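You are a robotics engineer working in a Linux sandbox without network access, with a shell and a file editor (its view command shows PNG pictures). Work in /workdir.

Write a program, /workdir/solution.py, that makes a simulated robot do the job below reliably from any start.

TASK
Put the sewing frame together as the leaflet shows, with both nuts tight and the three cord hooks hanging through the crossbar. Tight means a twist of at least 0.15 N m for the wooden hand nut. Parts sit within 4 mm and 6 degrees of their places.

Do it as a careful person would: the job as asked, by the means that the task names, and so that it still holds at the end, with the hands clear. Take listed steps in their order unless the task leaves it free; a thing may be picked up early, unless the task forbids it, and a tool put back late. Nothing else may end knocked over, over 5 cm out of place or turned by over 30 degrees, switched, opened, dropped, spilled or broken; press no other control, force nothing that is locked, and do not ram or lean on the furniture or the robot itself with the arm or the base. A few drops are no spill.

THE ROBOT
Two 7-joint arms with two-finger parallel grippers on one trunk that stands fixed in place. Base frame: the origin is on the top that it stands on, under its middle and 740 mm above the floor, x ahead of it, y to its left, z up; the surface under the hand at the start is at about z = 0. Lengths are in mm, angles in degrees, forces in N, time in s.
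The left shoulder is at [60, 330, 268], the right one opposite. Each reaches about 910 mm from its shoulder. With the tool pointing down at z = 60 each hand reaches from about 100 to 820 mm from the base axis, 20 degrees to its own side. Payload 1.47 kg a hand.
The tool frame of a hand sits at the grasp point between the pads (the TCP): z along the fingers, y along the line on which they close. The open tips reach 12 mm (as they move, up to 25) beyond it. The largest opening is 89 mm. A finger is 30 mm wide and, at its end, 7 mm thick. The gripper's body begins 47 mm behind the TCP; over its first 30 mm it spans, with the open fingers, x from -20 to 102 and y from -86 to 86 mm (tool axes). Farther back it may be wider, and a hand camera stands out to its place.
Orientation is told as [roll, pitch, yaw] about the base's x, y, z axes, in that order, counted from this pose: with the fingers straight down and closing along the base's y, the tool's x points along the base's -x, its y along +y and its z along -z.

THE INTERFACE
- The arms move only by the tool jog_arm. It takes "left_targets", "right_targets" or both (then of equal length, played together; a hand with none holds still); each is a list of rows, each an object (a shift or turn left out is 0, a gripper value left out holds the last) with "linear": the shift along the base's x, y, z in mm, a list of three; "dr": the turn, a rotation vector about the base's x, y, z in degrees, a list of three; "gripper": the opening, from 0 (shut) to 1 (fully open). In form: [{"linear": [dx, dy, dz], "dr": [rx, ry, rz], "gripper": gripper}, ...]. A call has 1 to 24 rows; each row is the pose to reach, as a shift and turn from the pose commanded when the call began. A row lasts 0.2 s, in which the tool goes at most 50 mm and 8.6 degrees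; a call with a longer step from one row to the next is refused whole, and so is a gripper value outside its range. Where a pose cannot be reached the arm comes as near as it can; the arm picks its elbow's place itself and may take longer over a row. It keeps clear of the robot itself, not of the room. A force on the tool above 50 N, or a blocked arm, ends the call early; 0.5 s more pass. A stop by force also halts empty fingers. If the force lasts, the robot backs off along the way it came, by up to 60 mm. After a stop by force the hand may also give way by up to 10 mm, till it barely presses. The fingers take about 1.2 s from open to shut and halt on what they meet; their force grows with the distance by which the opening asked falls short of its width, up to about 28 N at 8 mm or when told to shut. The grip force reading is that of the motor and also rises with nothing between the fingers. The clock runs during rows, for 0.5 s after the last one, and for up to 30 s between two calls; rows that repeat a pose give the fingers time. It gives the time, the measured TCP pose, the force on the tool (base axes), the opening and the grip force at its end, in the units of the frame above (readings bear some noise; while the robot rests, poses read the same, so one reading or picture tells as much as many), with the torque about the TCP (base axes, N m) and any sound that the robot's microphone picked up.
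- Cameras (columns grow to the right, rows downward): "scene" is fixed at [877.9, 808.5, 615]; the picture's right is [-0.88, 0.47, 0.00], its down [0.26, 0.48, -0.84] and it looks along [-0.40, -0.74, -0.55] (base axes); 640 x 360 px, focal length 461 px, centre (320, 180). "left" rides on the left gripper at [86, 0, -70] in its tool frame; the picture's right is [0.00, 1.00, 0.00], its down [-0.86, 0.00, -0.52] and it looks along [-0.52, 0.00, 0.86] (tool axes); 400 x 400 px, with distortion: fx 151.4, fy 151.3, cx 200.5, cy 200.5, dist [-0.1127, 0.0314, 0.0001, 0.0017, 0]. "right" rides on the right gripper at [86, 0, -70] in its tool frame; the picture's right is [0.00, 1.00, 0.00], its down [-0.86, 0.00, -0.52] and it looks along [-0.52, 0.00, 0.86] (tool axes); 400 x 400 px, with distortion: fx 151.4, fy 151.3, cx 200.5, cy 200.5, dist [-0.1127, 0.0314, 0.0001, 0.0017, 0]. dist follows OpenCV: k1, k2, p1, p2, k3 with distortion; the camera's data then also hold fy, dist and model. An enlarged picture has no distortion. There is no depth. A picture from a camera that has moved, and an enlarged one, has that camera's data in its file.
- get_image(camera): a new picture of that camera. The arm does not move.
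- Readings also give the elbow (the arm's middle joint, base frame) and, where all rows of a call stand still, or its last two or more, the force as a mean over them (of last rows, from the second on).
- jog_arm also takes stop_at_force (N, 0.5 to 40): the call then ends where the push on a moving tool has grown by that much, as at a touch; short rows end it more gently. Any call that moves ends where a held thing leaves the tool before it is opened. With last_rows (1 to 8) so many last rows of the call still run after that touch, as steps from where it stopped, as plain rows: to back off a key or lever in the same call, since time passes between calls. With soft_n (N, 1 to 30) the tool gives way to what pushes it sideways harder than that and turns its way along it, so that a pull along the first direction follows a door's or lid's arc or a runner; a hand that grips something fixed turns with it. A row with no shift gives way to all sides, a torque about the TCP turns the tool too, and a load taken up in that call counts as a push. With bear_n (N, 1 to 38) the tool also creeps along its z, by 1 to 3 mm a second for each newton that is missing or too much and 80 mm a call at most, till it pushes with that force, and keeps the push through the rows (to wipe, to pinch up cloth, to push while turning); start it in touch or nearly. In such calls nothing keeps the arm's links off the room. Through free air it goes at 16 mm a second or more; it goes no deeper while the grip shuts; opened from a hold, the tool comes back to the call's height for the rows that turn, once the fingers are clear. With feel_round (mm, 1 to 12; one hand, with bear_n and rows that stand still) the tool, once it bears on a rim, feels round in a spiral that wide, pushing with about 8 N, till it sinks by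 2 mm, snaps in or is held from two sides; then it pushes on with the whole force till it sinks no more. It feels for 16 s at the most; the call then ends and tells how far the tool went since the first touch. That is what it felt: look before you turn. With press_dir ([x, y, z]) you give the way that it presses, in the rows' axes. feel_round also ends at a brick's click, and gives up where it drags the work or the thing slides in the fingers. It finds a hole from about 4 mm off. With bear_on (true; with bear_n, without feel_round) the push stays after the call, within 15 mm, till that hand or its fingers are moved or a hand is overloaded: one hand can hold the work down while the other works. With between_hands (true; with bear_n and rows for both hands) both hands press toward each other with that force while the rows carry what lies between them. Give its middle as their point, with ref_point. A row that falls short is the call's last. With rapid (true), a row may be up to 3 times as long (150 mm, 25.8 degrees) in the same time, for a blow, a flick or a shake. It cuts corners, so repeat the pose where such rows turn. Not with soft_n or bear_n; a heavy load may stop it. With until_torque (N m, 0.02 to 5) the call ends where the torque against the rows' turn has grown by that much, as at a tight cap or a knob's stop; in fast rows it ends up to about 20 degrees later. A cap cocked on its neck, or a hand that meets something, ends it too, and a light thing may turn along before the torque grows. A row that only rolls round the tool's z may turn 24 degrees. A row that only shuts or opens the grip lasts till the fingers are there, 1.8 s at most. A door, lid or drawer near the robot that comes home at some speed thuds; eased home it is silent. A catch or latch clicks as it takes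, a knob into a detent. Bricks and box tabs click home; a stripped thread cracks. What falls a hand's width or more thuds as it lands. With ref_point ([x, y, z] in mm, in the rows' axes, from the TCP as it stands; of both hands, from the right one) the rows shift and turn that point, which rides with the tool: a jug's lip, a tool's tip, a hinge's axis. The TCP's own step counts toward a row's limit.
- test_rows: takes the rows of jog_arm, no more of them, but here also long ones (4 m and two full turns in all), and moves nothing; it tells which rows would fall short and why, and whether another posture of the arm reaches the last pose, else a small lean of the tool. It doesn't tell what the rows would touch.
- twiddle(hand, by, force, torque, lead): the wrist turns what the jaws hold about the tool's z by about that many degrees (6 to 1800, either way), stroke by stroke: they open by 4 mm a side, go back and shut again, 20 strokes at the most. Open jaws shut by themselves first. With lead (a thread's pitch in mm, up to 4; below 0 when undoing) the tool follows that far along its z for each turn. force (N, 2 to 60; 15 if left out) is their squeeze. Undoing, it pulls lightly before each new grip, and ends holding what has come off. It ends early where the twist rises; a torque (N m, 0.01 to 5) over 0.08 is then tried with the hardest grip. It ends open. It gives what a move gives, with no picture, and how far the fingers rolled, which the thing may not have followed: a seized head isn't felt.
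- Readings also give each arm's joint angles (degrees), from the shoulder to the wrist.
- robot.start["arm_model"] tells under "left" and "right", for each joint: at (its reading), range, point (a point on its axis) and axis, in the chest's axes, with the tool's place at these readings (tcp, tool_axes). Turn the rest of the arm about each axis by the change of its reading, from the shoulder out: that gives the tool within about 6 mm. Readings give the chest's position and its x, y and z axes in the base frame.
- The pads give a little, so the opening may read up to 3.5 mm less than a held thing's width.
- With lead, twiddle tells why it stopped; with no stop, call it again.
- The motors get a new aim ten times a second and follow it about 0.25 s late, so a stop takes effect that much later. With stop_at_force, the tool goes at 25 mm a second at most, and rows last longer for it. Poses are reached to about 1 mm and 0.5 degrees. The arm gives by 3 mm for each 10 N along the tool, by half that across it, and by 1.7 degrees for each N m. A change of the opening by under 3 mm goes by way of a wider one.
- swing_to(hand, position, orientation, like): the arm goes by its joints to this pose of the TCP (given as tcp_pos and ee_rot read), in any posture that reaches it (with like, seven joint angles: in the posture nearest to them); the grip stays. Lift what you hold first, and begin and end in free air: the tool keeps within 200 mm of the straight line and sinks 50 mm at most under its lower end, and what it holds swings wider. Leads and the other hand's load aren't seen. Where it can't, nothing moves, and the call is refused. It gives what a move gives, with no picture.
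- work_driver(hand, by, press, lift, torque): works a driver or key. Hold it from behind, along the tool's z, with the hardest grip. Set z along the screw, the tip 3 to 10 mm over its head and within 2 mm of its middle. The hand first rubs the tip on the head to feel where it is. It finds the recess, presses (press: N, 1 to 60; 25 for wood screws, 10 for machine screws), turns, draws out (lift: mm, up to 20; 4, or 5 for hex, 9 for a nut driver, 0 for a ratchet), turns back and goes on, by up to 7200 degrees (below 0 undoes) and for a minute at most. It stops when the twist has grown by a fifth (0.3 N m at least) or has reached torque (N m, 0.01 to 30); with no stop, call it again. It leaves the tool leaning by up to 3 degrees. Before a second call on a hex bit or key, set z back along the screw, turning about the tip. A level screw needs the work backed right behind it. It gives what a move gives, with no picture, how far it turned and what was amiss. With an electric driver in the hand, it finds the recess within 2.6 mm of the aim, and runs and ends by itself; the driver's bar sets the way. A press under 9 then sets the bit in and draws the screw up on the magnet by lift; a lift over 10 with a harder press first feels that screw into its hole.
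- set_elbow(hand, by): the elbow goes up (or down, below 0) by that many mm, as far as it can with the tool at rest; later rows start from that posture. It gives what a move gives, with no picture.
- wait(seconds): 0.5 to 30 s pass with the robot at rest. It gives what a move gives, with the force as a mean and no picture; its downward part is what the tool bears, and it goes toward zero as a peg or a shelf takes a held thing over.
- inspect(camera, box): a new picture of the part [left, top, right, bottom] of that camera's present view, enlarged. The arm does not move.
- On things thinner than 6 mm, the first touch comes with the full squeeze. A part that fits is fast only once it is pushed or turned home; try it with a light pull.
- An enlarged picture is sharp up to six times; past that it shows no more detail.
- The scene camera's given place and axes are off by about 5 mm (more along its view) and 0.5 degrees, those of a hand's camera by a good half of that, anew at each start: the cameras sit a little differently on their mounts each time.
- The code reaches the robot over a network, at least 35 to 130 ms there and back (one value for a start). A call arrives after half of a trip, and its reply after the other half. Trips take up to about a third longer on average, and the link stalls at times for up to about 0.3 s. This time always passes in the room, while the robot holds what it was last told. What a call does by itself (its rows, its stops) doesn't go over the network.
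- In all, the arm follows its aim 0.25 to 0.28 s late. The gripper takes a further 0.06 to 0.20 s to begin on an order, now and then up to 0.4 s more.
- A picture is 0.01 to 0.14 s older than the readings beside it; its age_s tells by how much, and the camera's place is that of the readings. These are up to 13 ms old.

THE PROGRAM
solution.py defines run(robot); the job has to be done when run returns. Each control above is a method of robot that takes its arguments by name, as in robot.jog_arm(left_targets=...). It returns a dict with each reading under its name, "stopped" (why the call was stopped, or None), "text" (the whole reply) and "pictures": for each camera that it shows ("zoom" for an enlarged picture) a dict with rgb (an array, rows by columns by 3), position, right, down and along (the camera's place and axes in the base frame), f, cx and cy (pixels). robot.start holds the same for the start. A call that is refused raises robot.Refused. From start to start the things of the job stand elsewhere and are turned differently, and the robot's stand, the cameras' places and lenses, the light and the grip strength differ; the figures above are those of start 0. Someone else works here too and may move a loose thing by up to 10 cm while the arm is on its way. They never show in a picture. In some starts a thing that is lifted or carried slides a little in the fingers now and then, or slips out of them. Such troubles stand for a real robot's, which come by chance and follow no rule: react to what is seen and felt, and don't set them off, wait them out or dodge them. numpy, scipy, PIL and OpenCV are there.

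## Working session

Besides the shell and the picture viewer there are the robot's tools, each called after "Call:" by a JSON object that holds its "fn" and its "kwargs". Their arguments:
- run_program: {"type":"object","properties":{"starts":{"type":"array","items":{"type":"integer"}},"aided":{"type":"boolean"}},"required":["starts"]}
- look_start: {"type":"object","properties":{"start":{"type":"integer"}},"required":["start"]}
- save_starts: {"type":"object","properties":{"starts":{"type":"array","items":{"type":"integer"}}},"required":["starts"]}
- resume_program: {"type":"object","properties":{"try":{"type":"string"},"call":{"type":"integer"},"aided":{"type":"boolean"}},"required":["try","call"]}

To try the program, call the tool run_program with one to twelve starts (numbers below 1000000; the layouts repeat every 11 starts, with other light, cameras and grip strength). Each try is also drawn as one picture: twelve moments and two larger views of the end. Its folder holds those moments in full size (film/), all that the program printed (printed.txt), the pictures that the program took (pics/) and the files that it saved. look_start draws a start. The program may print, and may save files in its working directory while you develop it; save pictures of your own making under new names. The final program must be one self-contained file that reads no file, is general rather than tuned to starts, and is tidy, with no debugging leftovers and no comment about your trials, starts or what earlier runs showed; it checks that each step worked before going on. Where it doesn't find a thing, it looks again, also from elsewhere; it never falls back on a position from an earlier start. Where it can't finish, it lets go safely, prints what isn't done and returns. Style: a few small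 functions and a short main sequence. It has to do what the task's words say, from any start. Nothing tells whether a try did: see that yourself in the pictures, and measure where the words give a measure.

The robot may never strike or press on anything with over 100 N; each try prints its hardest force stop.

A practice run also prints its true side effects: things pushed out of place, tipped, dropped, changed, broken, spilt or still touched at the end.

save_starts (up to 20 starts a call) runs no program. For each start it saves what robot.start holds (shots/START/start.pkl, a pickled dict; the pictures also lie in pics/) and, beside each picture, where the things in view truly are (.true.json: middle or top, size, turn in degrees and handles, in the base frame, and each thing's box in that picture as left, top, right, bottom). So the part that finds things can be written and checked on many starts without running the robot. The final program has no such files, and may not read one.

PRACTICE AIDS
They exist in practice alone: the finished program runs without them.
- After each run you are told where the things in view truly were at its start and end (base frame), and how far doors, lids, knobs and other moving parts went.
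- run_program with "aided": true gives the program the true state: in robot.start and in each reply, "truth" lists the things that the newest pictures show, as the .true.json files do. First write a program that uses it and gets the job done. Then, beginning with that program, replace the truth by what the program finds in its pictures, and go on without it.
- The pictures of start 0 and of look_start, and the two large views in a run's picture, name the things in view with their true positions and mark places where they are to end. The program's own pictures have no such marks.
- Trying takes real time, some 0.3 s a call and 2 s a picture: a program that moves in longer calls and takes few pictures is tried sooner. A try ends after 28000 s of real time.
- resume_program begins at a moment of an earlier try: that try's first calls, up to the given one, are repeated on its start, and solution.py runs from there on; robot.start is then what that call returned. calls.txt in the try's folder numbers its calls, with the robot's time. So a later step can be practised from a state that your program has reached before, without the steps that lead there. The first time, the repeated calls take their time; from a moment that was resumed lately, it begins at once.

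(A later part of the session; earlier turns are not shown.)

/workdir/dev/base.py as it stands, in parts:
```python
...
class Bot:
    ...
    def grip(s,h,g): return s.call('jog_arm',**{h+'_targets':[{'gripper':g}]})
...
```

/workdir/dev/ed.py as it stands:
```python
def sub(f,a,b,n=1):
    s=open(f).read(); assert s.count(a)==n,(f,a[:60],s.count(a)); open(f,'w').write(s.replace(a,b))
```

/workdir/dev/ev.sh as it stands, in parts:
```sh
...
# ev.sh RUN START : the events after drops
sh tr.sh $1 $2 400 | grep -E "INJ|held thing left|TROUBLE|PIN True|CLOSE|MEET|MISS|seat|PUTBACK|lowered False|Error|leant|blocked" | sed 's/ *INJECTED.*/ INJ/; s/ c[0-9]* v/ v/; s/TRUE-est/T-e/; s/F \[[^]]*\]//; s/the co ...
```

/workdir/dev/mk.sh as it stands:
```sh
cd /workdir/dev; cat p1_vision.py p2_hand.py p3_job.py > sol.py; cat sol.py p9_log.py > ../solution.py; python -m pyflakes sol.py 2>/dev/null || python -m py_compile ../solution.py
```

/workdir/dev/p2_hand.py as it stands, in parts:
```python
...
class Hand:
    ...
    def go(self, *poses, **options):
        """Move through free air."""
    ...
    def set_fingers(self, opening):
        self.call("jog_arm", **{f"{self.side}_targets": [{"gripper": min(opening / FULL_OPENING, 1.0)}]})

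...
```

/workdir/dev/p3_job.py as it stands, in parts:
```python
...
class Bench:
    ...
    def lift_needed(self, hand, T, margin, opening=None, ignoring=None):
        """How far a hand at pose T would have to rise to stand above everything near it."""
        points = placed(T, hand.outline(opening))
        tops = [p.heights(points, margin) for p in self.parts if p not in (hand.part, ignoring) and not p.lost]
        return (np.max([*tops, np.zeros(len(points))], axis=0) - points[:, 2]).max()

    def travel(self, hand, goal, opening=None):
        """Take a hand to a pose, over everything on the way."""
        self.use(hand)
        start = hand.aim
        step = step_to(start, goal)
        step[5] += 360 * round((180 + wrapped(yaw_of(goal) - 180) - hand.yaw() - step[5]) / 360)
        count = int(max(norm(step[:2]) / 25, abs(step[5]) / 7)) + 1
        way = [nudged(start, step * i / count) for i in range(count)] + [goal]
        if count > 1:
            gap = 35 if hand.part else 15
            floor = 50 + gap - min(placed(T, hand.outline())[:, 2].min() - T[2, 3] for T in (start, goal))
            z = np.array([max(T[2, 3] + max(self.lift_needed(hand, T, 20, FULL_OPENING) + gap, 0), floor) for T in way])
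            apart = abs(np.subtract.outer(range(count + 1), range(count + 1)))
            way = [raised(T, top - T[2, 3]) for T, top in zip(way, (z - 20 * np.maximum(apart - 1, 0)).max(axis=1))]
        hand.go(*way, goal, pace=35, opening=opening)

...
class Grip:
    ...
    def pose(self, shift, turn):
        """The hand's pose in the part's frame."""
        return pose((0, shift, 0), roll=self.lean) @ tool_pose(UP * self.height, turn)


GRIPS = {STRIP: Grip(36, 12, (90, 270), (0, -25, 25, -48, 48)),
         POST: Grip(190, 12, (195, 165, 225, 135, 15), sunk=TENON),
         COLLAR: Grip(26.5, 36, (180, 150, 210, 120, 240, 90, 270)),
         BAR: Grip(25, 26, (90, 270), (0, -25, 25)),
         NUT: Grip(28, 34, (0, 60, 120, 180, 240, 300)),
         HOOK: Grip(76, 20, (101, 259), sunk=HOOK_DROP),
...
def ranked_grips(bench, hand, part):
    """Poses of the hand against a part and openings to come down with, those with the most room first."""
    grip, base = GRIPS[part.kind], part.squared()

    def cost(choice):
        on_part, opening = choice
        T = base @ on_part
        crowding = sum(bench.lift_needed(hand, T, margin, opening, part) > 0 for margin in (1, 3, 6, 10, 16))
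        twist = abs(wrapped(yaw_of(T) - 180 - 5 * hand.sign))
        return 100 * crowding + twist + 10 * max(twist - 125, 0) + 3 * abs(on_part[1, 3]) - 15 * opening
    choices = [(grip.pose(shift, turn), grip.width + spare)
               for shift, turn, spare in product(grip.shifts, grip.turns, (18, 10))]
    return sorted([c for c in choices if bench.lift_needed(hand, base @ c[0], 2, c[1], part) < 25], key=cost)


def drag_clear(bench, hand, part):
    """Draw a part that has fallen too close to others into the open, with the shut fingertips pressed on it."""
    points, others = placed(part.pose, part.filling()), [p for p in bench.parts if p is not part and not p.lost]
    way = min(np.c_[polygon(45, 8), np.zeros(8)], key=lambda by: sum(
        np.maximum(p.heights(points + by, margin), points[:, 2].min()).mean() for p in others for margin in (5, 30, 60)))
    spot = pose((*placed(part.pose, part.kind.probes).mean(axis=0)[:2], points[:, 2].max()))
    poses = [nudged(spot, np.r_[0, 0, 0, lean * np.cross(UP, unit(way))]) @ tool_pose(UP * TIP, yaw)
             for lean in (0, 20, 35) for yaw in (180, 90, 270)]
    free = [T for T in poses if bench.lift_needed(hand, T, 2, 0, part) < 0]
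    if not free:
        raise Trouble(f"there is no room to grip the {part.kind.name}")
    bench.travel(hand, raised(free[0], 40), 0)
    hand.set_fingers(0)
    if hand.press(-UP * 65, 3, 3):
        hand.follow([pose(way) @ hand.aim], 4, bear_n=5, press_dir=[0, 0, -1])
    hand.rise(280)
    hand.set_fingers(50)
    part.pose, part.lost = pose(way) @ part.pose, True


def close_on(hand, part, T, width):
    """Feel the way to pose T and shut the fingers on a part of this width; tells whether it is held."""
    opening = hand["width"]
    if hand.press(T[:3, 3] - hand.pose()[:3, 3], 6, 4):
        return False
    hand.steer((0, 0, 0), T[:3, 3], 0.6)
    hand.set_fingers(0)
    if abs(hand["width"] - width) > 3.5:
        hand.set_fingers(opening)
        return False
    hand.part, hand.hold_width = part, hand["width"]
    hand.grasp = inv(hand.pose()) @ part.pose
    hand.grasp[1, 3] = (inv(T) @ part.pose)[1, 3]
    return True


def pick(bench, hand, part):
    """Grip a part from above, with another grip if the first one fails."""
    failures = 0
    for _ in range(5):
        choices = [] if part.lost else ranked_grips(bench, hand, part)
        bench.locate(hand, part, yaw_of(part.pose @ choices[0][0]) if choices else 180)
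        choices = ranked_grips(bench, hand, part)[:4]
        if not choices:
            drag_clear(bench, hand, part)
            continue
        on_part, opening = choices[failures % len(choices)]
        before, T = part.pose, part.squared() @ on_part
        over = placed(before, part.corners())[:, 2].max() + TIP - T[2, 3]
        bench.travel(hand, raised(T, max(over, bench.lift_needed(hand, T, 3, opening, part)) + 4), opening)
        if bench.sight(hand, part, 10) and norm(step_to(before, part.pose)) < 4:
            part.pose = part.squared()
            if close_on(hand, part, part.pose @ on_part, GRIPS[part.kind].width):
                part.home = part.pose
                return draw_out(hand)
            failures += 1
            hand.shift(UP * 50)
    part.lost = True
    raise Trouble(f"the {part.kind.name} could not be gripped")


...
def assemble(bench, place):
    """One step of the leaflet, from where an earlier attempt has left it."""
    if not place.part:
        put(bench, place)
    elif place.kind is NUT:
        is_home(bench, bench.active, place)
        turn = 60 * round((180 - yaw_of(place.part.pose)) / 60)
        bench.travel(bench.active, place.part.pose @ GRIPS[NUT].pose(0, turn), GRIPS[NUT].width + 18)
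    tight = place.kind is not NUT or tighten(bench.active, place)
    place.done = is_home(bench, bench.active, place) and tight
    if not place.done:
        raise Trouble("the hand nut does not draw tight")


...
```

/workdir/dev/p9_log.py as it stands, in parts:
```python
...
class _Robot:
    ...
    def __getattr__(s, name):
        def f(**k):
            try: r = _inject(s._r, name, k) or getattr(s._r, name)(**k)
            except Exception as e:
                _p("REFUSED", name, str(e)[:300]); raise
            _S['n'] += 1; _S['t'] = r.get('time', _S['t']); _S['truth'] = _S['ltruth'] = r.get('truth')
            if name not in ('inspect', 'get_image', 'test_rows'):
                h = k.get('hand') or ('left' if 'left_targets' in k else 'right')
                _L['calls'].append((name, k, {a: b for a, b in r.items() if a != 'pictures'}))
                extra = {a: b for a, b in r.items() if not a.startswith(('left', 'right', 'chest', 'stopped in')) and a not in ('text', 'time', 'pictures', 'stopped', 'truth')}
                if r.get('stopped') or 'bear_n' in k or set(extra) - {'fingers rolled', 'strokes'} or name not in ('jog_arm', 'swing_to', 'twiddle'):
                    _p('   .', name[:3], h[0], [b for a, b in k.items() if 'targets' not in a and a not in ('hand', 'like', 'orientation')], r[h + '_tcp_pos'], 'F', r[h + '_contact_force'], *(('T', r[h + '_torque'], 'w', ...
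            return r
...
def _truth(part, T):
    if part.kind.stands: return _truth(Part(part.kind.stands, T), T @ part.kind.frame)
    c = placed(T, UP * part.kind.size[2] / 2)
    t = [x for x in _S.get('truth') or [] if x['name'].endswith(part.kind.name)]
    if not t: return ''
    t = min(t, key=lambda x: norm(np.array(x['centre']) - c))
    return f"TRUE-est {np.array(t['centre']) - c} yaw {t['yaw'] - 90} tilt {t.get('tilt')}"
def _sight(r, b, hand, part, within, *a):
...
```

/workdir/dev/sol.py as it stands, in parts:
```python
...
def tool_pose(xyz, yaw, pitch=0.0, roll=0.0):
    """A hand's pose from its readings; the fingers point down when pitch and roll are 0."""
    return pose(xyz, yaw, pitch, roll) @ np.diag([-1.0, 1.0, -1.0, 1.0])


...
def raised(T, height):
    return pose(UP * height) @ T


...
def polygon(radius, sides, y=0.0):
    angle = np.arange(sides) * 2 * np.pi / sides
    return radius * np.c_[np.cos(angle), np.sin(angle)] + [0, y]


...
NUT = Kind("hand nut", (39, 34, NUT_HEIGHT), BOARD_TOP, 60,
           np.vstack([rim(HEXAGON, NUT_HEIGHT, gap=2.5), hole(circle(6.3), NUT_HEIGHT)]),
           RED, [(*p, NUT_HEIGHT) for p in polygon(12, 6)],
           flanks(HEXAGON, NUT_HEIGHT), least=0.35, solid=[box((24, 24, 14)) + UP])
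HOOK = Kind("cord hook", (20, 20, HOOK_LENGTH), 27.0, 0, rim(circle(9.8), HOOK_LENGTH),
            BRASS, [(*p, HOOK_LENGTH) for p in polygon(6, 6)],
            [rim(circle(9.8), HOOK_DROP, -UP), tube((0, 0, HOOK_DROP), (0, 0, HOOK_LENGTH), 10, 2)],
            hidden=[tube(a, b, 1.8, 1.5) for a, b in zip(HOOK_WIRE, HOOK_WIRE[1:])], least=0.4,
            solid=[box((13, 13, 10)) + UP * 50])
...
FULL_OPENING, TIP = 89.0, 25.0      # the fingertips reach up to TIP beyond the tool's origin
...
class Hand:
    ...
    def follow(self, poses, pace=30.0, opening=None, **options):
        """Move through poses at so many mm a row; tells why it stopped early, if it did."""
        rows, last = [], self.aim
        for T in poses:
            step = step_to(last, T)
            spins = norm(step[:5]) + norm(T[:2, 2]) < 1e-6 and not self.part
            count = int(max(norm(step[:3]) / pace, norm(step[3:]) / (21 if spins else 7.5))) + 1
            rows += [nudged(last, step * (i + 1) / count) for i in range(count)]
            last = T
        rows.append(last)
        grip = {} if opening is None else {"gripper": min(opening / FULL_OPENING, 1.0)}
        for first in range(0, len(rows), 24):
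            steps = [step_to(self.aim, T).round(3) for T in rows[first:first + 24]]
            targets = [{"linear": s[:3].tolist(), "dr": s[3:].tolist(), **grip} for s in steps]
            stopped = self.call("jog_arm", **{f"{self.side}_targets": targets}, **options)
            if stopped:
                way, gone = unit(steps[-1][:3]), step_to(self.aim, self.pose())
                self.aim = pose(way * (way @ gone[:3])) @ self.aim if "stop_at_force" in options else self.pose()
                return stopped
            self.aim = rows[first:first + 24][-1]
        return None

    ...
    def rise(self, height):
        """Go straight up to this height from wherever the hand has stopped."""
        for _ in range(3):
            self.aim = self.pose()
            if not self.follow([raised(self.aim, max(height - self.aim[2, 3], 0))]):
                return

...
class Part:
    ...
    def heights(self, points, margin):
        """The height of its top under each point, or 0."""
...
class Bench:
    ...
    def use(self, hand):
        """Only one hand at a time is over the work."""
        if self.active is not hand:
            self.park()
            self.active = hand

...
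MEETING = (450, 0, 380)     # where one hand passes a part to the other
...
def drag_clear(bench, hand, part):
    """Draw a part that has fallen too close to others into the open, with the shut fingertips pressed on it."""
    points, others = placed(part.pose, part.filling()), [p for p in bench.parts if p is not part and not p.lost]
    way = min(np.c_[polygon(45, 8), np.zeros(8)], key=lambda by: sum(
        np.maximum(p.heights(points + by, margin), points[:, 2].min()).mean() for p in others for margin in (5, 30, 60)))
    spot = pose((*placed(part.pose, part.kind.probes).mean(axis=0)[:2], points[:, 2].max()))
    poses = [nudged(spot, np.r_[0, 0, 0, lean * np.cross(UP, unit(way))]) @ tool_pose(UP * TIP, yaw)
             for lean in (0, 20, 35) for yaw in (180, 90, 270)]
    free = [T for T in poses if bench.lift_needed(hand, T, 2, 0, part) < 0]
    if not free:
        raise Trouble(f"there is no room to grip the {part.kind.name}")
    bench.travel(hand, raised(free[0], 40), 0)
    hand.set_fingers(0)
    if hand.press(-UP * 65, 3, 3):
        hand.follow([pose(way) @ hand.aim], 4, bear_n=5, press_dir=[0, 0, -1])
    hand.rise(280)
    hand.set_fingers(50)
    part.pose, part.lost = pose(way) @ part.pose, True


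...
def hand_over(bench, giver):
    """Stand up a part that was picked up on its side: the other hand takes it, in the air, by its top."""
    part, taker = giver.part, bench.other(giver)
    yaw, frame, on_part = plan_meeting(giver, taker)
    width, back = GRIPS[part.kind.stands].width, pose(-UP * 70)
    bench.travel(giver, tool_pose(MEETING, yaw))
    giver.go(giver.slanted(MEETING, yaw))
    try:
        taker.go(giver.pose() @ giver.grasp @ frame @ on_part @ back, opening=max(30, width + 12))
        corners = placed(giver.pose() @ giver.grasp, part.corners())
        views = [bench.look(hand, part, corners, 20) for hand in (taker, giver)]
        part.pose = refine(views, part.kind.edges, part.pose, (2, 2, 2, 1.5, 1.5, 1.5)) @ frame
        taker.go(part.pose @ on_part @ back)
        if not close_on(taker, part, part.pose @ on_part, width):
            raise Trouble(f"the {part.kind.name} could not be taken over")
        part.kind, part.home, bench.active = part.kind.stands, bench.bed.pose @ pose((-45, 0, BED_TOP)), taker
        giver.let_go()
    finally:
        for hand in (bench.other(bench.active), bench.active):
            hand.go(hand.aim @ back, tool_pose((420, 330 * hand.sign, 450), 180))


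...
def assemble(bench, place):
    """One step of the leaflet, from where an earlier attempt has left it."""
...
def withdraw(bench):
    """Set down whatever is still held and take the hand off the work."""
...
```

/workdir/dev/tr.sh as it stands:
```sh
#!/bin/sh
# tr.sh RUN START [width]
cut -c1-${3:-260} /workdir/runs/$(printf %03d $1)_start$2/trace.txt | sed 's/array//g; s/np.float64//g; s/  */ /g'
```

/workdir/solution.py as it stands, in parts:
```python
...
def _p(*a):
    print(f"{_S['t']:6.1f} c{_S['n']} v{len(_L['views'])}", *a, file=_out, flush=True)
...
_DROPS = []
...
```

View /workdir/runs/034_start2/film.png

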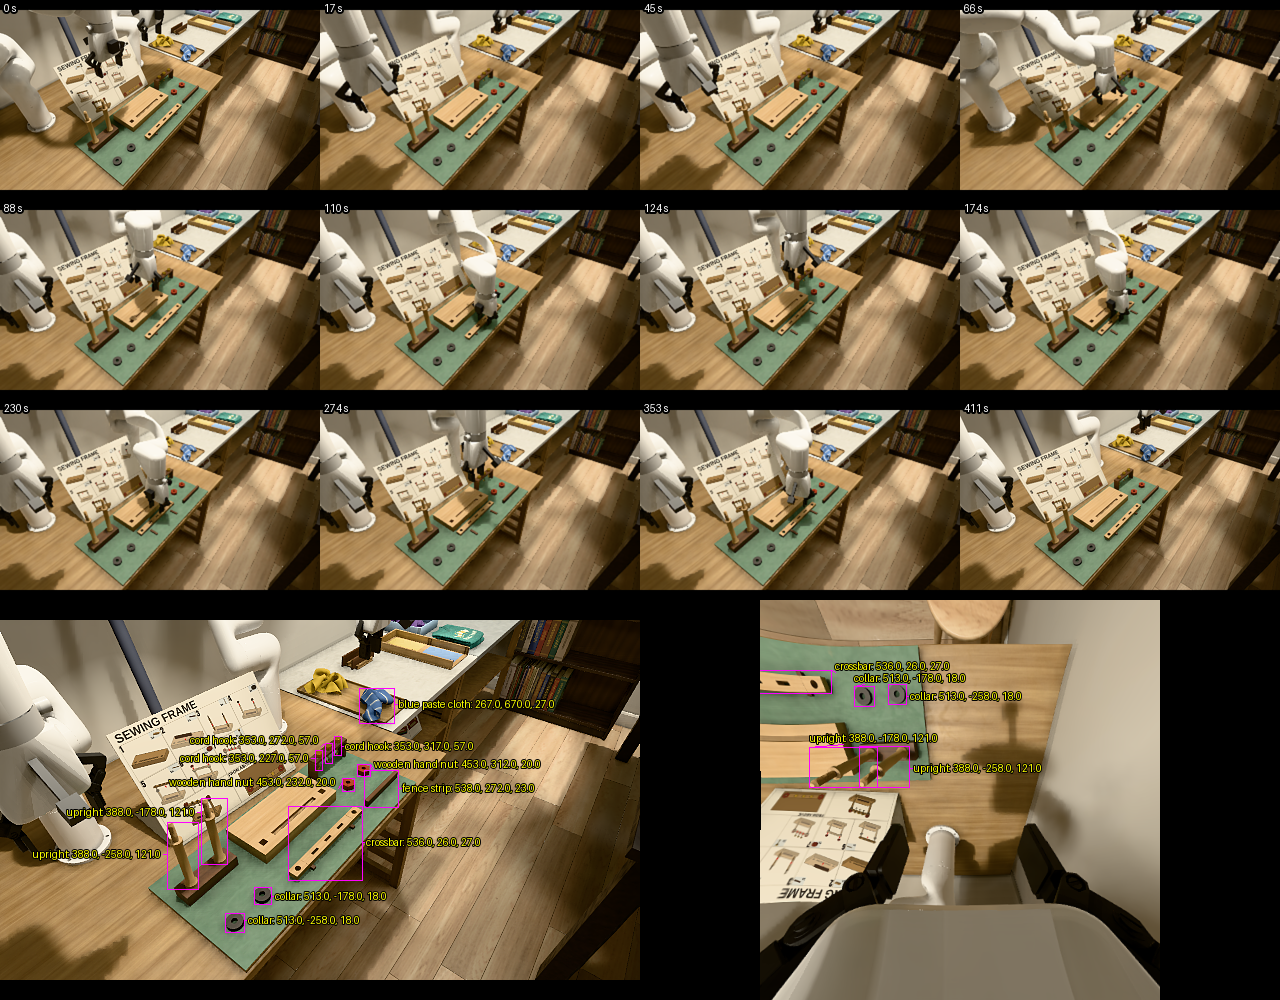

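```bash
cd /workdir/dev; cat p8_h.py; python - <<'E'
from ed import sub
sub('p3_job.py','''    return sorted([c for c in choices if bench.lift_needed(hand, base @ c[0], 2, c[1], part) < 25], key=cost)
''','''    leeway = 25 if grip.sunk else 8      # the hand's outline and the parts' boxes are generous
    return sorted([c for c in choices if bench.lift_needed(hand, base @ c[0], 2, c[1], part) < leeway], key=cost)
''')
sub('p3_job.py','''        bench.travel(hand, raised(T, max(over, bench.lift_needed(hand, T, 3, opening, part)) + 4), opening)
''','''        hand.set_fingers(opening)
        bench.travel(hand, raised(T, max(over, bench.lift_needed(hand, T, 3, opening, part)) + 4))
''')
sub('p3_job.py','''    bench.travel(hand, raised(free[0], 40), 0)
    hand.set_fingers(0)
''','''    hand.set_fingers(0)
    bench.travel(hand, raised(free[0], 40))
''')
sub('p3_job.py','''        bench.travel(bench.active, place.part.pose @ GRIPS[NUT].pose(0, turn), GRIPS[NUT].width + 18)
''','''        bench.active.set_fingers(GRIPS[NUT].width + 18)
        bench.travel(bench.active, place.part.pose @ GRIPS[NUT].pose(0, turn))
''')
sub('p3_job.py','def travel(self, hand, goal, opening=None):','def travel(self, hand, goal):')
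sub('p3_job.py','hand.go(*way, goal, pace=35, opening=opening)','hand.go(*way, goal, pace=35)')
sub('p9_log.py',"('text', 'time', 'pictures', 'stopped', 'truth')","('text', 'time', 'pictures', 'stopped', 'truth', 'stops so far')")
E
grep -n "opening" p3_job.py p2_hand.py | cut -c1-150
```

```text
_co_ = carry_out
def carry_out(bench, place):
    if place.kind is not HOOK: return _co_(bench, place)
    _DROPS[:] = [['cord hook', 0, 'carry']]
    for attempt in range(3):
        hand = bench.active
        try:
            if attempt: hand.rise(hand.aim[2, 3] + 30)
            return assemble(bench, place)
        except Trouble as trouble:
            print(f"Trying again: {trouble}.")
    _p('LABFAIL')
    withdraw(bench); bench.use(bench.hands[0])
    for p in list(bench.parts):
        if p.home is not None and not p.seated and HOOK in (p.kind, p.kind.stands): bench.parts.remove(p)
p3_job.py:74:    def lift_needed(self, hand, T, margin, opening=None, ignoring=None):
p3_job.py:76:        points = placed(T, hand.outline(opening))
p3_job.py:326:    """Poses of the hand against a part and openings to come down with, those with the most room first."""
p3_job.py:330:        on_part, opening = choice
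p3_job.py:332:        crowding = sum(bench.lift_needed(hand, T, margin, opening, part) > 0 for margin in (1, 3, 6, 10, 16))
p3_job.py:334:        return 100 * crowding + twist + 10 * max(twist - 125, 0) + 3 * abs(on_part[1, 3]) - 15 * opening
p3_job.py:363:    opening = hand["width"]
p3_job.py:369:        hand.set_fingers(opening)
p3_job.py:387:        on_part, opening = choices[failures % len(choices)]
p3_job.py:390:        hand.set_fingers(opening)
p3_job.py:391:        bench.travel(hand, raised(T, max(over, bench.lift_needed(hand, T, 3, opening, part)) + 4))
p3_job.py:434:        taker.go(giver.pose() @ giver.grasp @ frame @ on_part @ back, opening=max(30, width + 12))
p2_hand.py:88:    def follow(self, poses, pace=30.0, opening=None, **options):
p2_hand.py:98:        grip = {} if opening is None else {"gripper": min(opening / FULL_OPENING, 1.0)}
p2_hand.py:145:    def set_fingers(self, opening):
p2_hand.py:146:        self.call("jog_arm", **{f"{self.side}_targets": [{"gripper": min(opening / FULL_OPENING, 1.0)}]})
p2_hand.py:159:    def outline(self, opening=None):
p2_hand.py:161:        half = (self["width"] if opening is None else opening) / 2
```

```bash
cd /workdir/dev; python - <<'E'
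from ed import sub
sub('p3_job.py','''    bench.travel(giver, tool_pose(MEETING, yaw))
''','''    taker.set_fingers(max(30, width + 12))
    bench.travel(giver, tool_pose(MEETING, yaw))
''')
sub('p3_job.py',', opening=max(30, width + 12))',')')
sub('p2_hand.py','pace=30.0, opening=None, **options','pace=30.0, **options')
sub('p2_hand.py','''        grip = {} if opening is None else {"gripper": min(opening / FULL_OPENING, 1.0)}
''','')
sub('p2_hand.py',', **grip}','}')
sub('p3_job.py','''    way = min(np.c_[polygon(45, 8), np.zeros(8)], key=lambda by: sum(
        np.maximum(p.heights(points + by, margin), points[:, 2].min()).mean() for p in others for margin in (5, 30, 60)))
''','''
    def crowding(by):
        return np.maximum([p.heights(points + by, m) for p in others for m in (5, 30, 60)], points[:, 2].min()).mean()
    way = min(np.c_[polygon(45, 8), np.zeros(8)], key=crowding)
''')
E
cat > p8_h.py <<'E'

_steps = leaflet_steps
def leaflet_steps(): return [p for p in _steps() if p.kind is not NUT]
_co_ = carry_out
def carry_out(bench, place):
    if place.kind is not HOOK: return _co_(bench, place)
    _DROPS[:] = [['cord hook', 0, 'carry']]
    for attempt in range(3):
        hand = bench.active
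        try:
            if attempt: hand.rise(min(hand.aim[2, 3] + 30, 300))
            return assemble(bench, place)
        except Trouble as trouble:
            pass
    _p('LABFAIL'); print('LABFAIL', place.y)
    withdraw(bench); bench.use(bench.hands[0])
    for p in list(bench.parts):
        if p.home is not None and not p.seated and HOOK in (p.kind, p.kind.stands): bench.parts.remove(p)
E
sh mk.sh; awk 'length>120' sol.py; cat p8_h.py >> ../solution.py
```

```text
(no output)
```

Call:
{"fn": "run_program", "kwargs": {"starts": [0,1,2,3,4,5], "aided": true}}

```text
start 0: the program ran to its end; ended at 1292 s after 699 calls; force stops 0; side effects: none; picture: runs/035_start0/film.png
truly, at the start (base frame, mm): upright middle [388.0, -158.0, 121.0], turned 90.0 degrees; upright middle [388.0, -78.0, 121.0], turned 90.0 degrees; collar middle [513.0, -158.0, 18.0], turned 90.0 degrees; collar middle [513.0, -78.0, 18.0], turned 90.0 degrees; crossbar middle [538.0, 127.0, 27.0], turned 90.0 degrees; cord hook middle [353.0, 327.0, 57.0], turned 90.0 degrees; cord hook middle [353.0, 372.0, 57.0], turned 90.0 degrees; cord hook middle [353.0, 417.0, 57.0], turned 90.0 degrees; fence strip middle [538.0, 372.0, 23.0], turned 90.0 degrees; wooden hand nut middle [453.0, 332.0, 20.0], turned 90.0 degrees; wooden hand nut middle [453.0, 412.0, 20.0], turned 90.0 degrees; frame bed middle [398.0, 127.0, 30.0], turned 90.0 degrees; green work board middle [448.0, 127.0, 38.0], turned 90.0 degrees; leaflet middle [180.0, 4.0, 133.0], turned 90.0 degrees
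truly, at the end (base frame, mm): upright middle [433.0, 15.0, 125.0], turned 90.0 degrees; upright middle [433.0, 239.0, 125.0], turned 90.0 degrees; collar middle [434.0, 16.0, 189.0], turned 61.0 degrees; collar middle [433.0, 240.0, 189.0], turned 79.0 degrees; crossbar middle [434.0, 128.0, 201.0], turned 90.0 degrees; cord hook middle [434.0, 128.0, 189.0], turned 88.0 degrees; cord hook middle [501.0, 180.0, 43.0], turned 107.0 degrees; cord hook middle [434.0, 179.0, 189.0], turned 92.0 degrees; fence strip middle [433.0, 127.0, 50.0], turned 90.0 degrees; wooden hand nut middle [453.0, 332.0, 20.0], turned 90.0 degrees; wooden hand nut middle [453.0, 412.0, 20.0], turned 90.0 degrees
Trying again: the collar slipped out of the fingers.
Trying again: the crossbar slipped out of the fingers.
LABFAIL -50.0
end 1291.7

start 1: the program ran to its end; ended at 1932 s after 695 calls; force stops 0; side effects: none; picture: runs/035_start1/film.png
truly, at the start (base frame, mm): upright middle [388.0, -358.0, 121.0], turned 90.0 degrees; upright middle [388.0, -278.0, 121.0], turned 90.0 degrees; collar middle [513.0, -358.0, 18.0], turned 90.0 degrees; collar middle [513.0, -278.0, 18.0], turned 90.0 degrees; crossbar middle [538.0, -73.0, 27.0], turned 90.0 degrees; cord hook middle [353.0, 127.0, 57.0], turned 90.0 degrees; cord hook middle [353.0, 172.0, 57.0], turned 90.0 degrees; cord hook middle [353.0, 217.0, 57.0], turned 90.0 degrees; fence strip middle [538.0, 172.0, 23.0], turned 90.0 degrees; wooden hand nut middle [453.0, 132.0, 20.0], turned 90.0 degrees; wooden hand nut middle [453.0, 212.0, 20.0], turned 90.0 degrees; frame bed middle [398.0, -73.0, 30.0], turned 90.0 degrees; green work board middle [448.0, -73.0, 38.0], turned 90.0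 degrees; leaflet middle [171.0, 26.0, 133.0], turned 90.0 degrees
truly, at the end (base frame, mm): upright middle [422.0, -183.0, 125.0], turned 87.0 degrees; upright middle [433.0, 40.0, 125.0], turned 87.0 degrees; collar middle [423.0, -183.0, 189.0], turned 87.0 degrees; collar middle [433.0, 40.0, 189.0], turned 85.0 degrees; crossbar middle [427.0, -72.0, 201.0], turned 87.0 degrees; cord hook middle [433.0, -23.0, 64.0], turned -87.0 degrees; cord hook middle [427.0, -73.0, 189.0], turned 94.0 degrees; cord hook middle [429.0, -23.0, 189.0], turned 91.0 degrees; fence strip middle [428.0, -72.0, 50.0], turned 87.0 degrees; wooden hand nut middle [453.0, 132.0, 20.0], turned 90.0 degrees; wooden hand nut middle [453.0, 212.0, 20.0], turned 90.0 degrees; blue paste cloth middle [267.0, 570.0, 27.0]; rag tray middle [163.0, 582.0, 7.0], turned 90.0 degrees
LABFAIL -50.0
end 1931.6

start 2: the program ran to its end; ended at 2408 s after 829 calls; force stops 0; side effects: sewing hook0 on the floor; picture: runs/035_start2/film.png
truly, at the start (base frame, mm): upright middle [388.0, -258.0, 121.0], turned 90.0 degrees; upright middle [388.0, -178.0, 121.0], turned 90.0 degrees; collar middle [513.0, -258.0, 18.0], turned 90.0 degrees; collar middle [513.0, -178.0, 18.0], turned 90.0 degrees; crossbar middle [538.0, 27.0, 27.0], turned 90.0 degrees; cord hook middle [353.0, 227.0, 57.0], turned 90.0 degrees; cord hook middle [353.0, 272.0, 57.0], turned 90.0 degrees; cord hook middle [353.0, 317.0, 57.0], turned 90.0 degrees; fence strip middle [538.0, 272.0, 23.0], turned 90.0 degrees; wooden hand nut middle [453.0, 232.0, 20.0], turned 90.0 degrees; wooden hand nut middle [453.0, 312.0, 20.0], turned 90.0 degrees; frame bed middle [398.0, 27.0, 30.0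], turned 90.0 degrees; leaflet middle [171.0, 10.0, 133.0], turned 87.0 degrees; green work board middle [448.0, 27.0, 38.0], turned 90.0 degrees
truly, at the end (base frame, mm): upright middle [433.0, -85.0, 125.0], turned 90.0 degrees; upright middle [433.0, 139.0, 125.0], turned 90.0 degrees; collar middle [434.0, -85.0, 189.0], turned 90.0 degrees; collar middle [433.0, 139.0, 189.0], turned 90.0 degrees; crossbar middle [434.0, 27.0, 201.0], turned 90.0 degrees; cord hook middle [581.0, 63.0, -733.0], turned -128.0 degrees; cord hook middle [430.0, 71.0, 64.0], turned -35.0 degrees; cord hook middle [435.0, 77.0, 189.0], turned 97.0 degrees; fence strip middle [433.0, 27.0, 50.0], turned 90.0 degrees; wooden hand nut middle [453.0, 232.0, 20.0], turned 90.0 degrees; wooden hand nut middle [453.0, 312.0, 20.0], turned 90.0 degrees; blue paste cloth middle [267.0, 670.0, 27.0]
Trying again: the crossbar slipped out of the fingers.
LABFAIL -50.0
LABFAIL 0
end 2408.1

start 3: the program ran to its end; ended at 1480 s after 563 calls; force stops 0; side effects: none; picture: runs/035_start3/film.png
truly, at the start (base frame, mm): upright middle [388.0, -258.0, 121.0], turned 90.0 degrees; upright middle [388.0, -178.0, 121.0], turned 90.0 degrees; collar middle [513.0, -258.0, 18.0], turned 90.0 degrees; collar middle [513.0, -178.0, 18.0], turned 90.0 degrees; crossbar middle [538.0, 27.0, 27.0], turned 90.0 degrees; cord hook middle [353.0, 227.0, 57.0], turned 90.0 degrees; cord hook middle [353.0, 272.0, 57.0], turned 90.0 degrees; cord hook middle [353.0, 317.0, 57.0], turned 90.0 degrees; fence strip middle [538.0, 272.0, 23.0], turned 90.0 degrees; wooden hand nut middle [453.0, 232.0, 20.0], turned 90.0 degrees; wooden hand nut middle [453.0, 312.0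, 20.0], turned 90.0 degrees; frame bed middle [398.0, 27.0, 30.0], turned 90.0 degrees; leaflet middle [175.0, 22.0, 133.0], turned 90.0 degrees; green work board middle [448.0, 27.0, 38.0], turned 90.0 degrees
truly, at the end (base frame, mm): upright middle [433.0, -85.0, 125.0], turned 90.0 degrees; upright middle [433.0, 139.0, 125.0], turned 90.0 degrees; collar middle [434.0, -86.0, 189.0], turned 90.0 degrees; collar middle [433.0, 140.0, 189.0], turned 90.0 degrees; crossbar middle [433.0, 26.0, 201.0], turned 90.0 degrees; cord hook middle [433.0, -24.0, 189.0], turned 90.0 degrees; cord hook middle [338.0, 297.0, 19.0], turned -33.0 degrees; cord hook middle [434.0, 77.0, 189.0], turned 92.0 degrees; fence strip middle [433.0, 26.0, 50.0], turned 90.0 degrees; wooden hand nut middle [453.0, 236.0, 20.0], turned 97.0 degrees; wooden hand nut middle [453.0, 312.0, 20.0], turned 90.0 degrees
LABFAIL 0
end 1479.7

start 4: the program ran to its end; ended at 2261 s after 770 calls; force stops 1, the hardest at 50 N; side effects: none; picture: runs/035_start4/film.png
truly, at the start (base frame, mm): upright middle [388.0, -258.0, 121.0], turned 90.0 degrees; upright middle [388.0, -178.0, 121.0], turned 90.0 degrees; collar middle [513.0, -258.0, 18.0], turned 90.0 degrees; collar middle [513.0, -178.0, 18.0], turned 90.0 degrees; crossbar middle [538.0, 27.0, 27.0], turned 90.0 degrees; cord hook middle [353.0, 227.0, 57.0], turned 90.0 degrees; cord hook middle [353.0, 272.0, 57.0], turned 90.0 degrees; cord hook middle [353.0, 317.0, 57.0], turned 90.0 degrees; fence strip middle [538.0, 272.0, 23.0], turned 90.0 degrees; wooden hand nut middle [453.0, 232.0, 20.0], turned 90.0 degrees; wooden hand nut middle [453.0, 312.0, 20.0], turned 90.0 degrees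; frame bed middle [398.0, 27.0, 30.0], turned 90.0 degrees; leaflet middle [173.0, 7.0, 133.0], turned 91.0 degrees; green work board middle [448.0, 27.0, 38.0], turned 90.0 degrees
truly, at the end (base frame, mm): upright middle [432.0, -82.0, 125.0], turned 92.0 degrees; upright middle [427.0, 142.0, 125.0], turned 91.0 degrees; collar middle [433.0, -82.0, 189.0], turned 92.0 degrees; collar middle [427.0, 142.0, 189.0], turned 95.0 degrees; crossbar middle [429.0, 29.0, 201.0], turned 92.0 degrees; cord hook middle [383.0, 227.0, 19.0], turned 86.0 degrees; cord hook middle [374.0, 339.0, 21.0], turned -60.0 degrees; cord hook middle [429.0, 79.0, 189.0], turned 93.0 degrees; fence strip middle [430.0, 30.0, 50.0], turned 91.0 degrees; wooden hand nut middle [485.0, 236.0, 20.0], turned 80.0 degrees; wooden hand nut middle [453.0, 312.0, 20.0], turned 90.0 degrees
Trying again: the crossbar slipped out of the fingers.
Trying again: the crossbar slipped out of the fingers.
Trying again: the crossbar does not sit in its place.
LABFAIL -50.0
LABFAIL 0
end 2261.3

start 5: the program ran to its end; ended at 3455 s after 1252 calls; force stops 0; side effects: none; picture: runs/035_start5/film.png
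truly, at the start (base frame, mm): upright middle [388.0, -358.0, 121.0], turned 90.0 degrees; upright middle [388.0, -278.0, 121.0], turned 90.0 degrees; collar middle [513.0, -358.0, 18.0], turned 90.0 degrees; collar middle [513.0, -278.0, 18.0], turned 90.0 degrees; crossbar middle [538.0, -73.0, 27.0], turned 90.0 degrees; cord hook middle [353.0, 127.0, 57.0], turned 90.0 degrees; cord hook middle [353.0, 172.0, 57.0], turned 90.0 degrees; cord hook middle [353.0, 217.0, 57.0], turned 90.0 degrees; fence strip middle [538.0, 172.0, 23.0], turned 90.0 degrees; wooden hand nut middle [453.0, 132.0, 20.0], turned 90.0 degrees; wooden hand nut middle [453.0, 212.0, 20.0], turned 90.0 degrees; leaflet middle [185.0, 45.0, 133.0], turned 90.0 degrees; frame bed middle [398.0, -73.0, 30.0], turned 90.0 degrees; green work board middle [448.0, -73.0, 38.0], turned 90.0 degrees
truly, at the end (base frame, mm): upright middle [433.0, -185.0, 125.0], turned 90.0 degrees; upright middle [433.0, 39.0, 125.0], turned 90.0 degrees; collar middle [433.0, -184.0, 189.0], turned 89.0 degrees; collar middle [434.0, 39.0, 189.0], turned 89.0 degrees; crossbar middle [433.0, -73.0, 201.0], turned 90.0 degrees; cord hook middle [437.0, 124.0, 19.0], turned 177.0 degrees; cord hook middle [402.0, 35.0, 62.0], turned -8.0 degrees; cord hook middle [408.0, 20.0, 57.0], turned 76.0 degrees; fence strip middle [433.0, -73.0, 50.0], turned 90.0 degrees; wooden hand nut middle [471.0, 140.0, 20.0], turned 78.0 degrees; wooden hand nut middle [453.0, 212.0, 20.0], turned 90.0 degrees; blue paste cloth middle [267.0, 570.0, 27.0]; rag tray middle [163.0, 582.0, 7.0], turned 90.0 degrees
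LABFAIL -50.0
LABFAIL 0
LABFAIL 50.0
end 3454.6
```

```bash
cd /workdir/dev; for s in 0 1 2 3 4 5; do echo "-- $s"; sh tr.sh 35 $s 300 | grep -E "==== cord|INJ|held thing|PIN True|TROUBLE|CLOSE|DRAG|LABFAIL|limit" | sed 's/ *INJECTED.*/ INJ/; s/stopped in row.*held thing.*/SLIP/; s/ c[0-9]* v/ v/; s/TRUE-est/T-e/; s/F \[[^]]*\]//; s/PIN True \([a-z ]*\).*->/PIN \1/; s/cord hook/hook/' | grep -v "slipped out" | cut -c1-130 | awk '!/====/ || $0!~last {print} /====/{last=$NF}' | head -34; done
```

```text
-- 0
 122.9 v33 PIN fence strip  [488.2 348.2 12. ] rpy[ 0. 0. 178.7] T-e [ 0.8 -0.2 -0. ] yaw -1.0 tilt 0
 343.3 v61 . jog r [] [439.1, -4.2, 299.7]  SLIP
 367.4 v65 PIN collar  [475. -79.1 12. ] rpy[0. 0. 0.] T-e [-0. -0.9 0.5] yaw -60.0 tilt 0
 442.3 v73 . jog l [] [494.0, 122.2, 279.7]  SLIP
 472.6 v77 PIN crossbar  [525.1 127.3 20. ] rpy[ 0. 0. 179.] T-e [ 0.9 -0.3 0. ] yaw -1.0 tilt 0
 555.5 v84 . jog l [] [460.0, 142.8, 316.3]  INJ
 592.5 v88 PIN hook  L [532.5 135.8 14.4] rpy[-6.5 -0. 79.4] T-e [ 0.4 0.1 -0.1] yaw -198.0 tilt 88
 616.7 v90 CLOSE True left hook w 4.6  [ 0.4 -0.1 0.3 -0.4 0.2 0.1]
 634.8 v92 CLOSE True right hook w 19.8  [-0.1 0.1 -1.1 0.1 -0.1 -0.2]
 801.3 v95 TROUBLE the hook does not go into its place
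 961.0 v98 TROUBLE the hook does not go into its place
 961.0 v98 LABFAIL
 986.1 v98 ==== hook 0
1006.5 v100 . jog l [] [485.1, 145.0, 319.8]  INJ
1073.2 v110 PIN hook  L [356.9 113.7 48.3] rpy[ 0.9 0. 169.9] T-e [ 1.1 0.3 -0.1] yaw -100.0 tilt 81
1092.5 v112 CLOSE True left hook w 5.7  [ 0.6 0.1 0.5 0. -0. -0.1]
1110.2 v114 CLOSE True right hook w 19.4  [ 0.2 -0.2 -0.1 -0.1 -0.1 0. ]
1169.7 v120 . jog l [] [401.6, 337.6, 301.6]  INJ
1206.3 v124 PIN hook  L [397.8 325.7 12. ] rpy[ 0. 0. 81.7] T-e [ 0.3 -0.7 0.2] yaw -7.0 tilt 81
1229.2 v126 CLOSE True left hook w 5.6  [ 0.3 -0.4 1. 0.1 -0.1 0.5]
1249.1 v128 CLOSE True right hook w 19.2  [ 0.3 -0. 0.7 -0.3 0.1 0.1]
-- 1
 371.7 v67 . jog l [] [425.1, 2.1, 341.4]  INJ
 874.0 v132 TROUBLE the hook is nowhere to be seen
1351.6 v197 TROUBLE the hook is nowhere to be seen
1351.6 v197 LABFAIL
1363.0 v197 ==== hook 0
1386.3 v199 . jog l [] [460.3, -11.4, 341.1]  INJ
1426.8 v203 PIN hook  L [549.4 -8.9 15.1] rpy[ -9.4 -0.1 -116.7] T-e [-1.5 -0.6 0.2] yaw -207.0 tilt 90
1463.7 v205 CLOSE True left hook w 3.7  [ 4.3 4.1 2.3 0.5 -0.6 0.5]
1481.8 v207 CLOSE True right hook w 19.5  [ 0.1 0.2 0.1 0.2 0.4 -0.1]
1547.4 v214 . jog l [] [493.2, -24.3, 313.9]  INJ
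1785.9 v244 PIN hook  [488.2 -24.2 12.3] rpy[ 8.6 -31.5 -17.1] T-e [ 0.2 -0.1 0. ] yaw -17.0 tilt 33
1796.6 v245 DRAG hook [488.4 -24.3 12.3] rpy[ 8.6 -31.5 -17.1]
1817.1 v245 TROUBLE the right hand did not get there: None
1849.6 v249 PIN hook  L [500.7 -23.1 12. ] rpy[ 0. 0. 84.4] T-e [-0.6 0.1 0.2] yaw -5.0 tilt 81
1871.6 v251 CLOSE True right hook w 6.2  [ 0.3 0.5 -0.5 0.3 -0.2 0.1]
1891.6 v253 CLOSE True left hook w 19.6  [ 0.5 0.4 0. -0.2 -0.1 0. ]
-- 2
 300.1 v61 PIN collar  [ 442.3 -213.6 12. ] rpy[0. 0. 0.] T-e [0.7 1.6 0.5] yaw 0.0 tilt 0
 354.0 v69 . jog l [] [540.6, 27.3, 220.0]  SLIP
 385.1 v73 PIN crossbar  [524.2 28.2 20. ] rpy[0. 0. 1.1] T-e [0.8 0.8 0. ] yaw 1.0 tilt 0
 469.5 v80 . jog l [] [458.1, 39.3, 320.1]  INJ
 922.7 v142 TROUBLE the hook is nowhere to be seen
1366.2 v204 TROUBLE the hook is nowhere to be seen
1366.2 v204 LABFAIL
1377.4 v204 ==== hook 0
1398.8 v206 . jog l [] [483.9, 45.7, 316.5]  INJ
1864.7 v271 TROUBLE the hook is nowhere to be seen
2297.7 v333 TROUBLE the hook is nowhere to be seen
2297.7 v333 LABFAIL
2328.9 v335 . jog l [] [388.8, 256.5, 279.6]  INJ
2364.3 v339 PIN hook  [351.7 320.3 27. ] rpy[0. 0. 0.] T-e [ 0.3 0.7 -0.5] yaw 7.0 tilt 0
-- 3
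 388.6 v67 . jog l [] [496.4, -20.4, 314.6]  INJ
 433.8 v71 PIN hook  L [529.7 -18.9 12. ] rpy[ 0. 0. -99.3] T-e [-0.9 -1.1 0.2] yaw -9.0 tilt 81
 449.2 v72 DRAG hook L [529.6 -18.8 12. ] rpy[ 0. 0. -99.3]
 498.8 v76 PIN hook  L [570.2 -20.1 12. ] rpy[ 0. 0. -100.4] T-e [-0.3 -0.9 0.2] yaw -11.0 tilt 81
 528.9 v78 CLOSE True right hook w 4.0  [ 0.1 0.1 0.3 -0.1 -0.2 -0.2]
 548.3 v80 CLOSE True left hook w 18.9  [-0.2 -0.1 -0.2 -0.2 -0. 0.3]
 581.9 v84 ==== hook 0
 607.3 v86 . jog l [] [448.6, 108.1, 342.0]  INJ
1056.3 v148 TROUBLE the hook is nowhere to be seen
1206.8 v165 TROUBLE the left hand did not get there: stopped in row 24 (left hand): the arm was blocked (upper arm on something ou
1206.8 v165 LABFAIL
1235.3 v167 . jog l [] [447.2, 154.2, 340.9]  INJ
1270.7 v171 PIN hook  L [477.2 190.4 12. ] rpy[ 0. 0. -92.8] T-e [-0.3 -0.4 0.2] yaw -3.0 tilt 81
1283.8 v172 DRAG hook L [477.1 190.5 12. ] rpy[ 0. 0. -92.7]
1333.4 v176 PIN hook  L [472.8 203.8 14.1] rpy[ -8.1 -0.1 -93.2] T-e [-0.9 -0.7 0.2] yaw -175.0 tilt 88
1345.8 v177 DRAG hook L [472.8 203.6 14.1] rpy[ -8.1 -0.1 -93. ]
1393.1 v181 PIN hook  L [496.4 212.8 12. ] rpy[ 0. 0. -92.7] T-e [-0.5 -0.8 0.2] yaw -181.0 tilt 82
1417.3 v183 CLOSE True left hook w 3.9  [-0.1 -0.1 -0.4 -0. 0.2 0. ]
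1440.5 v185 CLOSE True right hook w 19.9  [-1.1 0.1 -0.2 0.2 -0.1 -0.3]
-- 4
 335.0 v62 . jog l [] [537.9, 25.9, 259.7]  SLIP
 366.9 v66 PIN crossbar  [555.4 30.5 20. ] rpy[ 0. 0. 173.5] T-e [-0.4 -0.5 0. ] yaw -6.0 tilt 0
 406.1 v70 . jog l [] [492.9, 29.5, 279.7]  SLIP
 419.9 v73 TROUBLE the crossbar does not sit in its place
 449.3 v77 PIN crossbar  [493.7 28.8 12. ] rpy[ 0. 0. -0.2] T-e [-0.7 -0.8 0. ] yaw 0.0 tilt 0
 473.1 v78 DRAG crossbar [493.6 28.7 12. ] rpy[ 0. 0. -0.1]
 516.5 v82 PIN crossbar  [505.8 27.2 12. ] rpy[ 0. 0. -0.1] T-e [-0.8 -0.2 -0. ] yaw 0.0 tilt 0
 596.7 v89 . jog l [] [388.9, 164.3, 340.2]  INJ
 838.9 v119 PIN hook  [374.1 324.5 32.8] rpy[ 3.7 -21.8 8.2] T-e [-10.1 -3.9 -4.1] yaw 0.0 tilt 0
1005.6 v142 . jog l [] [428.1, 171.2, 231.7]  stopped in row 24 (left hand): the force on the tool passed its limit at 50 N (the r
1005.6 v142 TROUBLE the left hand did not get there: stopped in row 24 (left hand): the force on the tool passed its limit at 50 N
1168.0 v163 . jog l [] [428.6, 170.6, 234.7]  SLIP
1168.0 v163 TROUBLE the left hand did not get there: SLIP
1168.0 v163 LABFAIL
1172.4 v163 ==== hook 0
1193.8 v165 . jog l [] [402.4, 189.5, 341.7]  INJ
1648.3 v227 TROUBLE the hook is nowhere to be seen
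2112.9 v289 TROUBLE the hook is nowhere to be seen
2112.9 v289 LABFAIL
2143.4 v291 . jog l [] [482.6, 97.3, 342.9]  INJ
2175.1 v295 PIN hook  L [533.3 158.8 12. ] rpy[ 0. 0. 66.6] T-e [-0.2 0.1 0.2] yaw -203.0 tilt 81
2198.8 v297 CLOSE True left hook w 4.0  [ 0.3 -0. 0.1 0.2 -0. -0.5]
2218.7 v299 CLOSE True right hook w 19.6  [ 0.3 -0.2 -0.4 -0.1 -0.2 -0.3]
-- 5
 379.1 v67 . jog l [] [400.6, 42.5, 341.9]  INJ
 871.4 v126 PIN hook  L [404.4 101.6 12. ] rpy[ 0. 0. 13.] T-e [-0.4 0.3 0.2] yaw -257.0 tilt 81
 892.7 v127 DRAG hook L [404.2 102.3 12. ] rpy[ 0. 0. 13.2]
1162.9 v160 PIN hook  L [413.6 93.6 12. ] rpy[0. 0. 4.2] T-e [0.5 0.3 0.2] yaw -266.0 tilt 81
1177.9 v161 DRAG hook L [413.7 93.4 12. ] rpy[0. 0. 4.1]
1248.6 v168 PIN hook  L [414. 97.7 12. ] rpy[ 0. 0. -4.7] T-e [0. 0.1 0.2] yaw 85.0 tilt 81
1262.5 v169 DRAG hook L [414.4 97.9 12. ] rpy[ 0. 0. -4.8]
1744.3 v234 TROUBLE the hook is nowhere to be seen
2215.2 v299 TROUBLE the hook is nowhere to be seen
2215.2 v299 LABFAIL
2228.5 v299 ==== hook 0
2249.3 v301 . jog l [] [496.3, -70.7, 314.9]  INJ
2290.4 v305 PIN hook  L [517.9 -57.8 13.7] rpy[-6.2 -0. 75.4] T-e [0.9 0.6 0.6] yaw -2.0 tilt 88
2309.1 v307 CLOSE True right hook w 4.5  [-0.2 0.6 0.9 -0.1 -0.2 -0. ]
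2327.7 v309 CLOSE True left hook w 19.5  [-0.3 -0.4 -0.6 0. 0.1 0.1]
2421.9 v312 TROUBLE the hook does not go into its place
2519.1 v315 TROUBLE the hook does not go into its place
2519.1 v315 LABFAIL
2562.1 v317 . jog l [] [496.4, -24.5, 314.2]  INJ
2600.2 v321 PIN hook  L [470.9 -94.1 13.7] rpy[ -5.7 -0.1 -174.6] T-e [0.1 0.9 0.5] yaw -80.0 tilt 87
2610.8 v322 DRAG hook L [471. -94.1 13.7] rpy[ -5.7 -0.2 -174.8]
2660.3 v326 PIN hook  L [477.3 -93.2 12. ] rpy[ 0. 0. -177.9] T-e [-0.3 1.3 0.2] yaw -90.0 tilt 82
2671.0 v327 DRAG hook L [477.1 -93.4 12. ] rpy[ 0. 0. -177.8]
2722.2 v331 PIN hook  L [485.7 -92. 14.5] rpy[ -7.6 -0.2 179. ] T-e [ 0.3 1. -0.2] yaw -99.0 tilt 88
2735.9 v332 DRAG hook L [486. -91.8 14.5] rpy[ -7.6 -0.4 178.2]
2782.1 v336 PIN hook  L [503.9 -91.7 12. ] rpy[ 0. 0. 176.6] T-e [0.1 0.8 0.2] yaw 84.0 tilt 82
2795.0 v337 DRAG hook L [503.8 -91.9 12. ] rpy[ 0. 0. 176.5]
2844.8 v341 PIN hook  L [515.5 -89.2 14.5] rpy[ -7.1 -0.1 175.6] T-e [-0.5 1.2 -0.2] yaw 76.0 tilt 88
2868.9 v343 CLOSE True right hook w 4.0  [ 0.5 0.2 -0.4 -0.1 -0.2 -1. ]
2890.7 v345 CLOSE True left hook w 19.2  [ 0.3 0.3 0.2 -0.1 0.1 -0.1]
2943.1 v351 TROUBLE the hook does not sit in its place
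3273.3 v397 PIN hook  L [347.6 -78.5 47.8] rpy[ 0.6 0. 162.2] T-e [0.4 1.5 0.4] yaw 72.0 tilt 81
3291.6 v399 CLOSE False right hook w 22.8  [ 0. -0.6 -0.3 -0.1 -0.2 0.1]
3309.9 v401 CLOSE True right hook w 4.0  [ 0.3 -0.1 -0.1 0. 0.1 -0.1]
```

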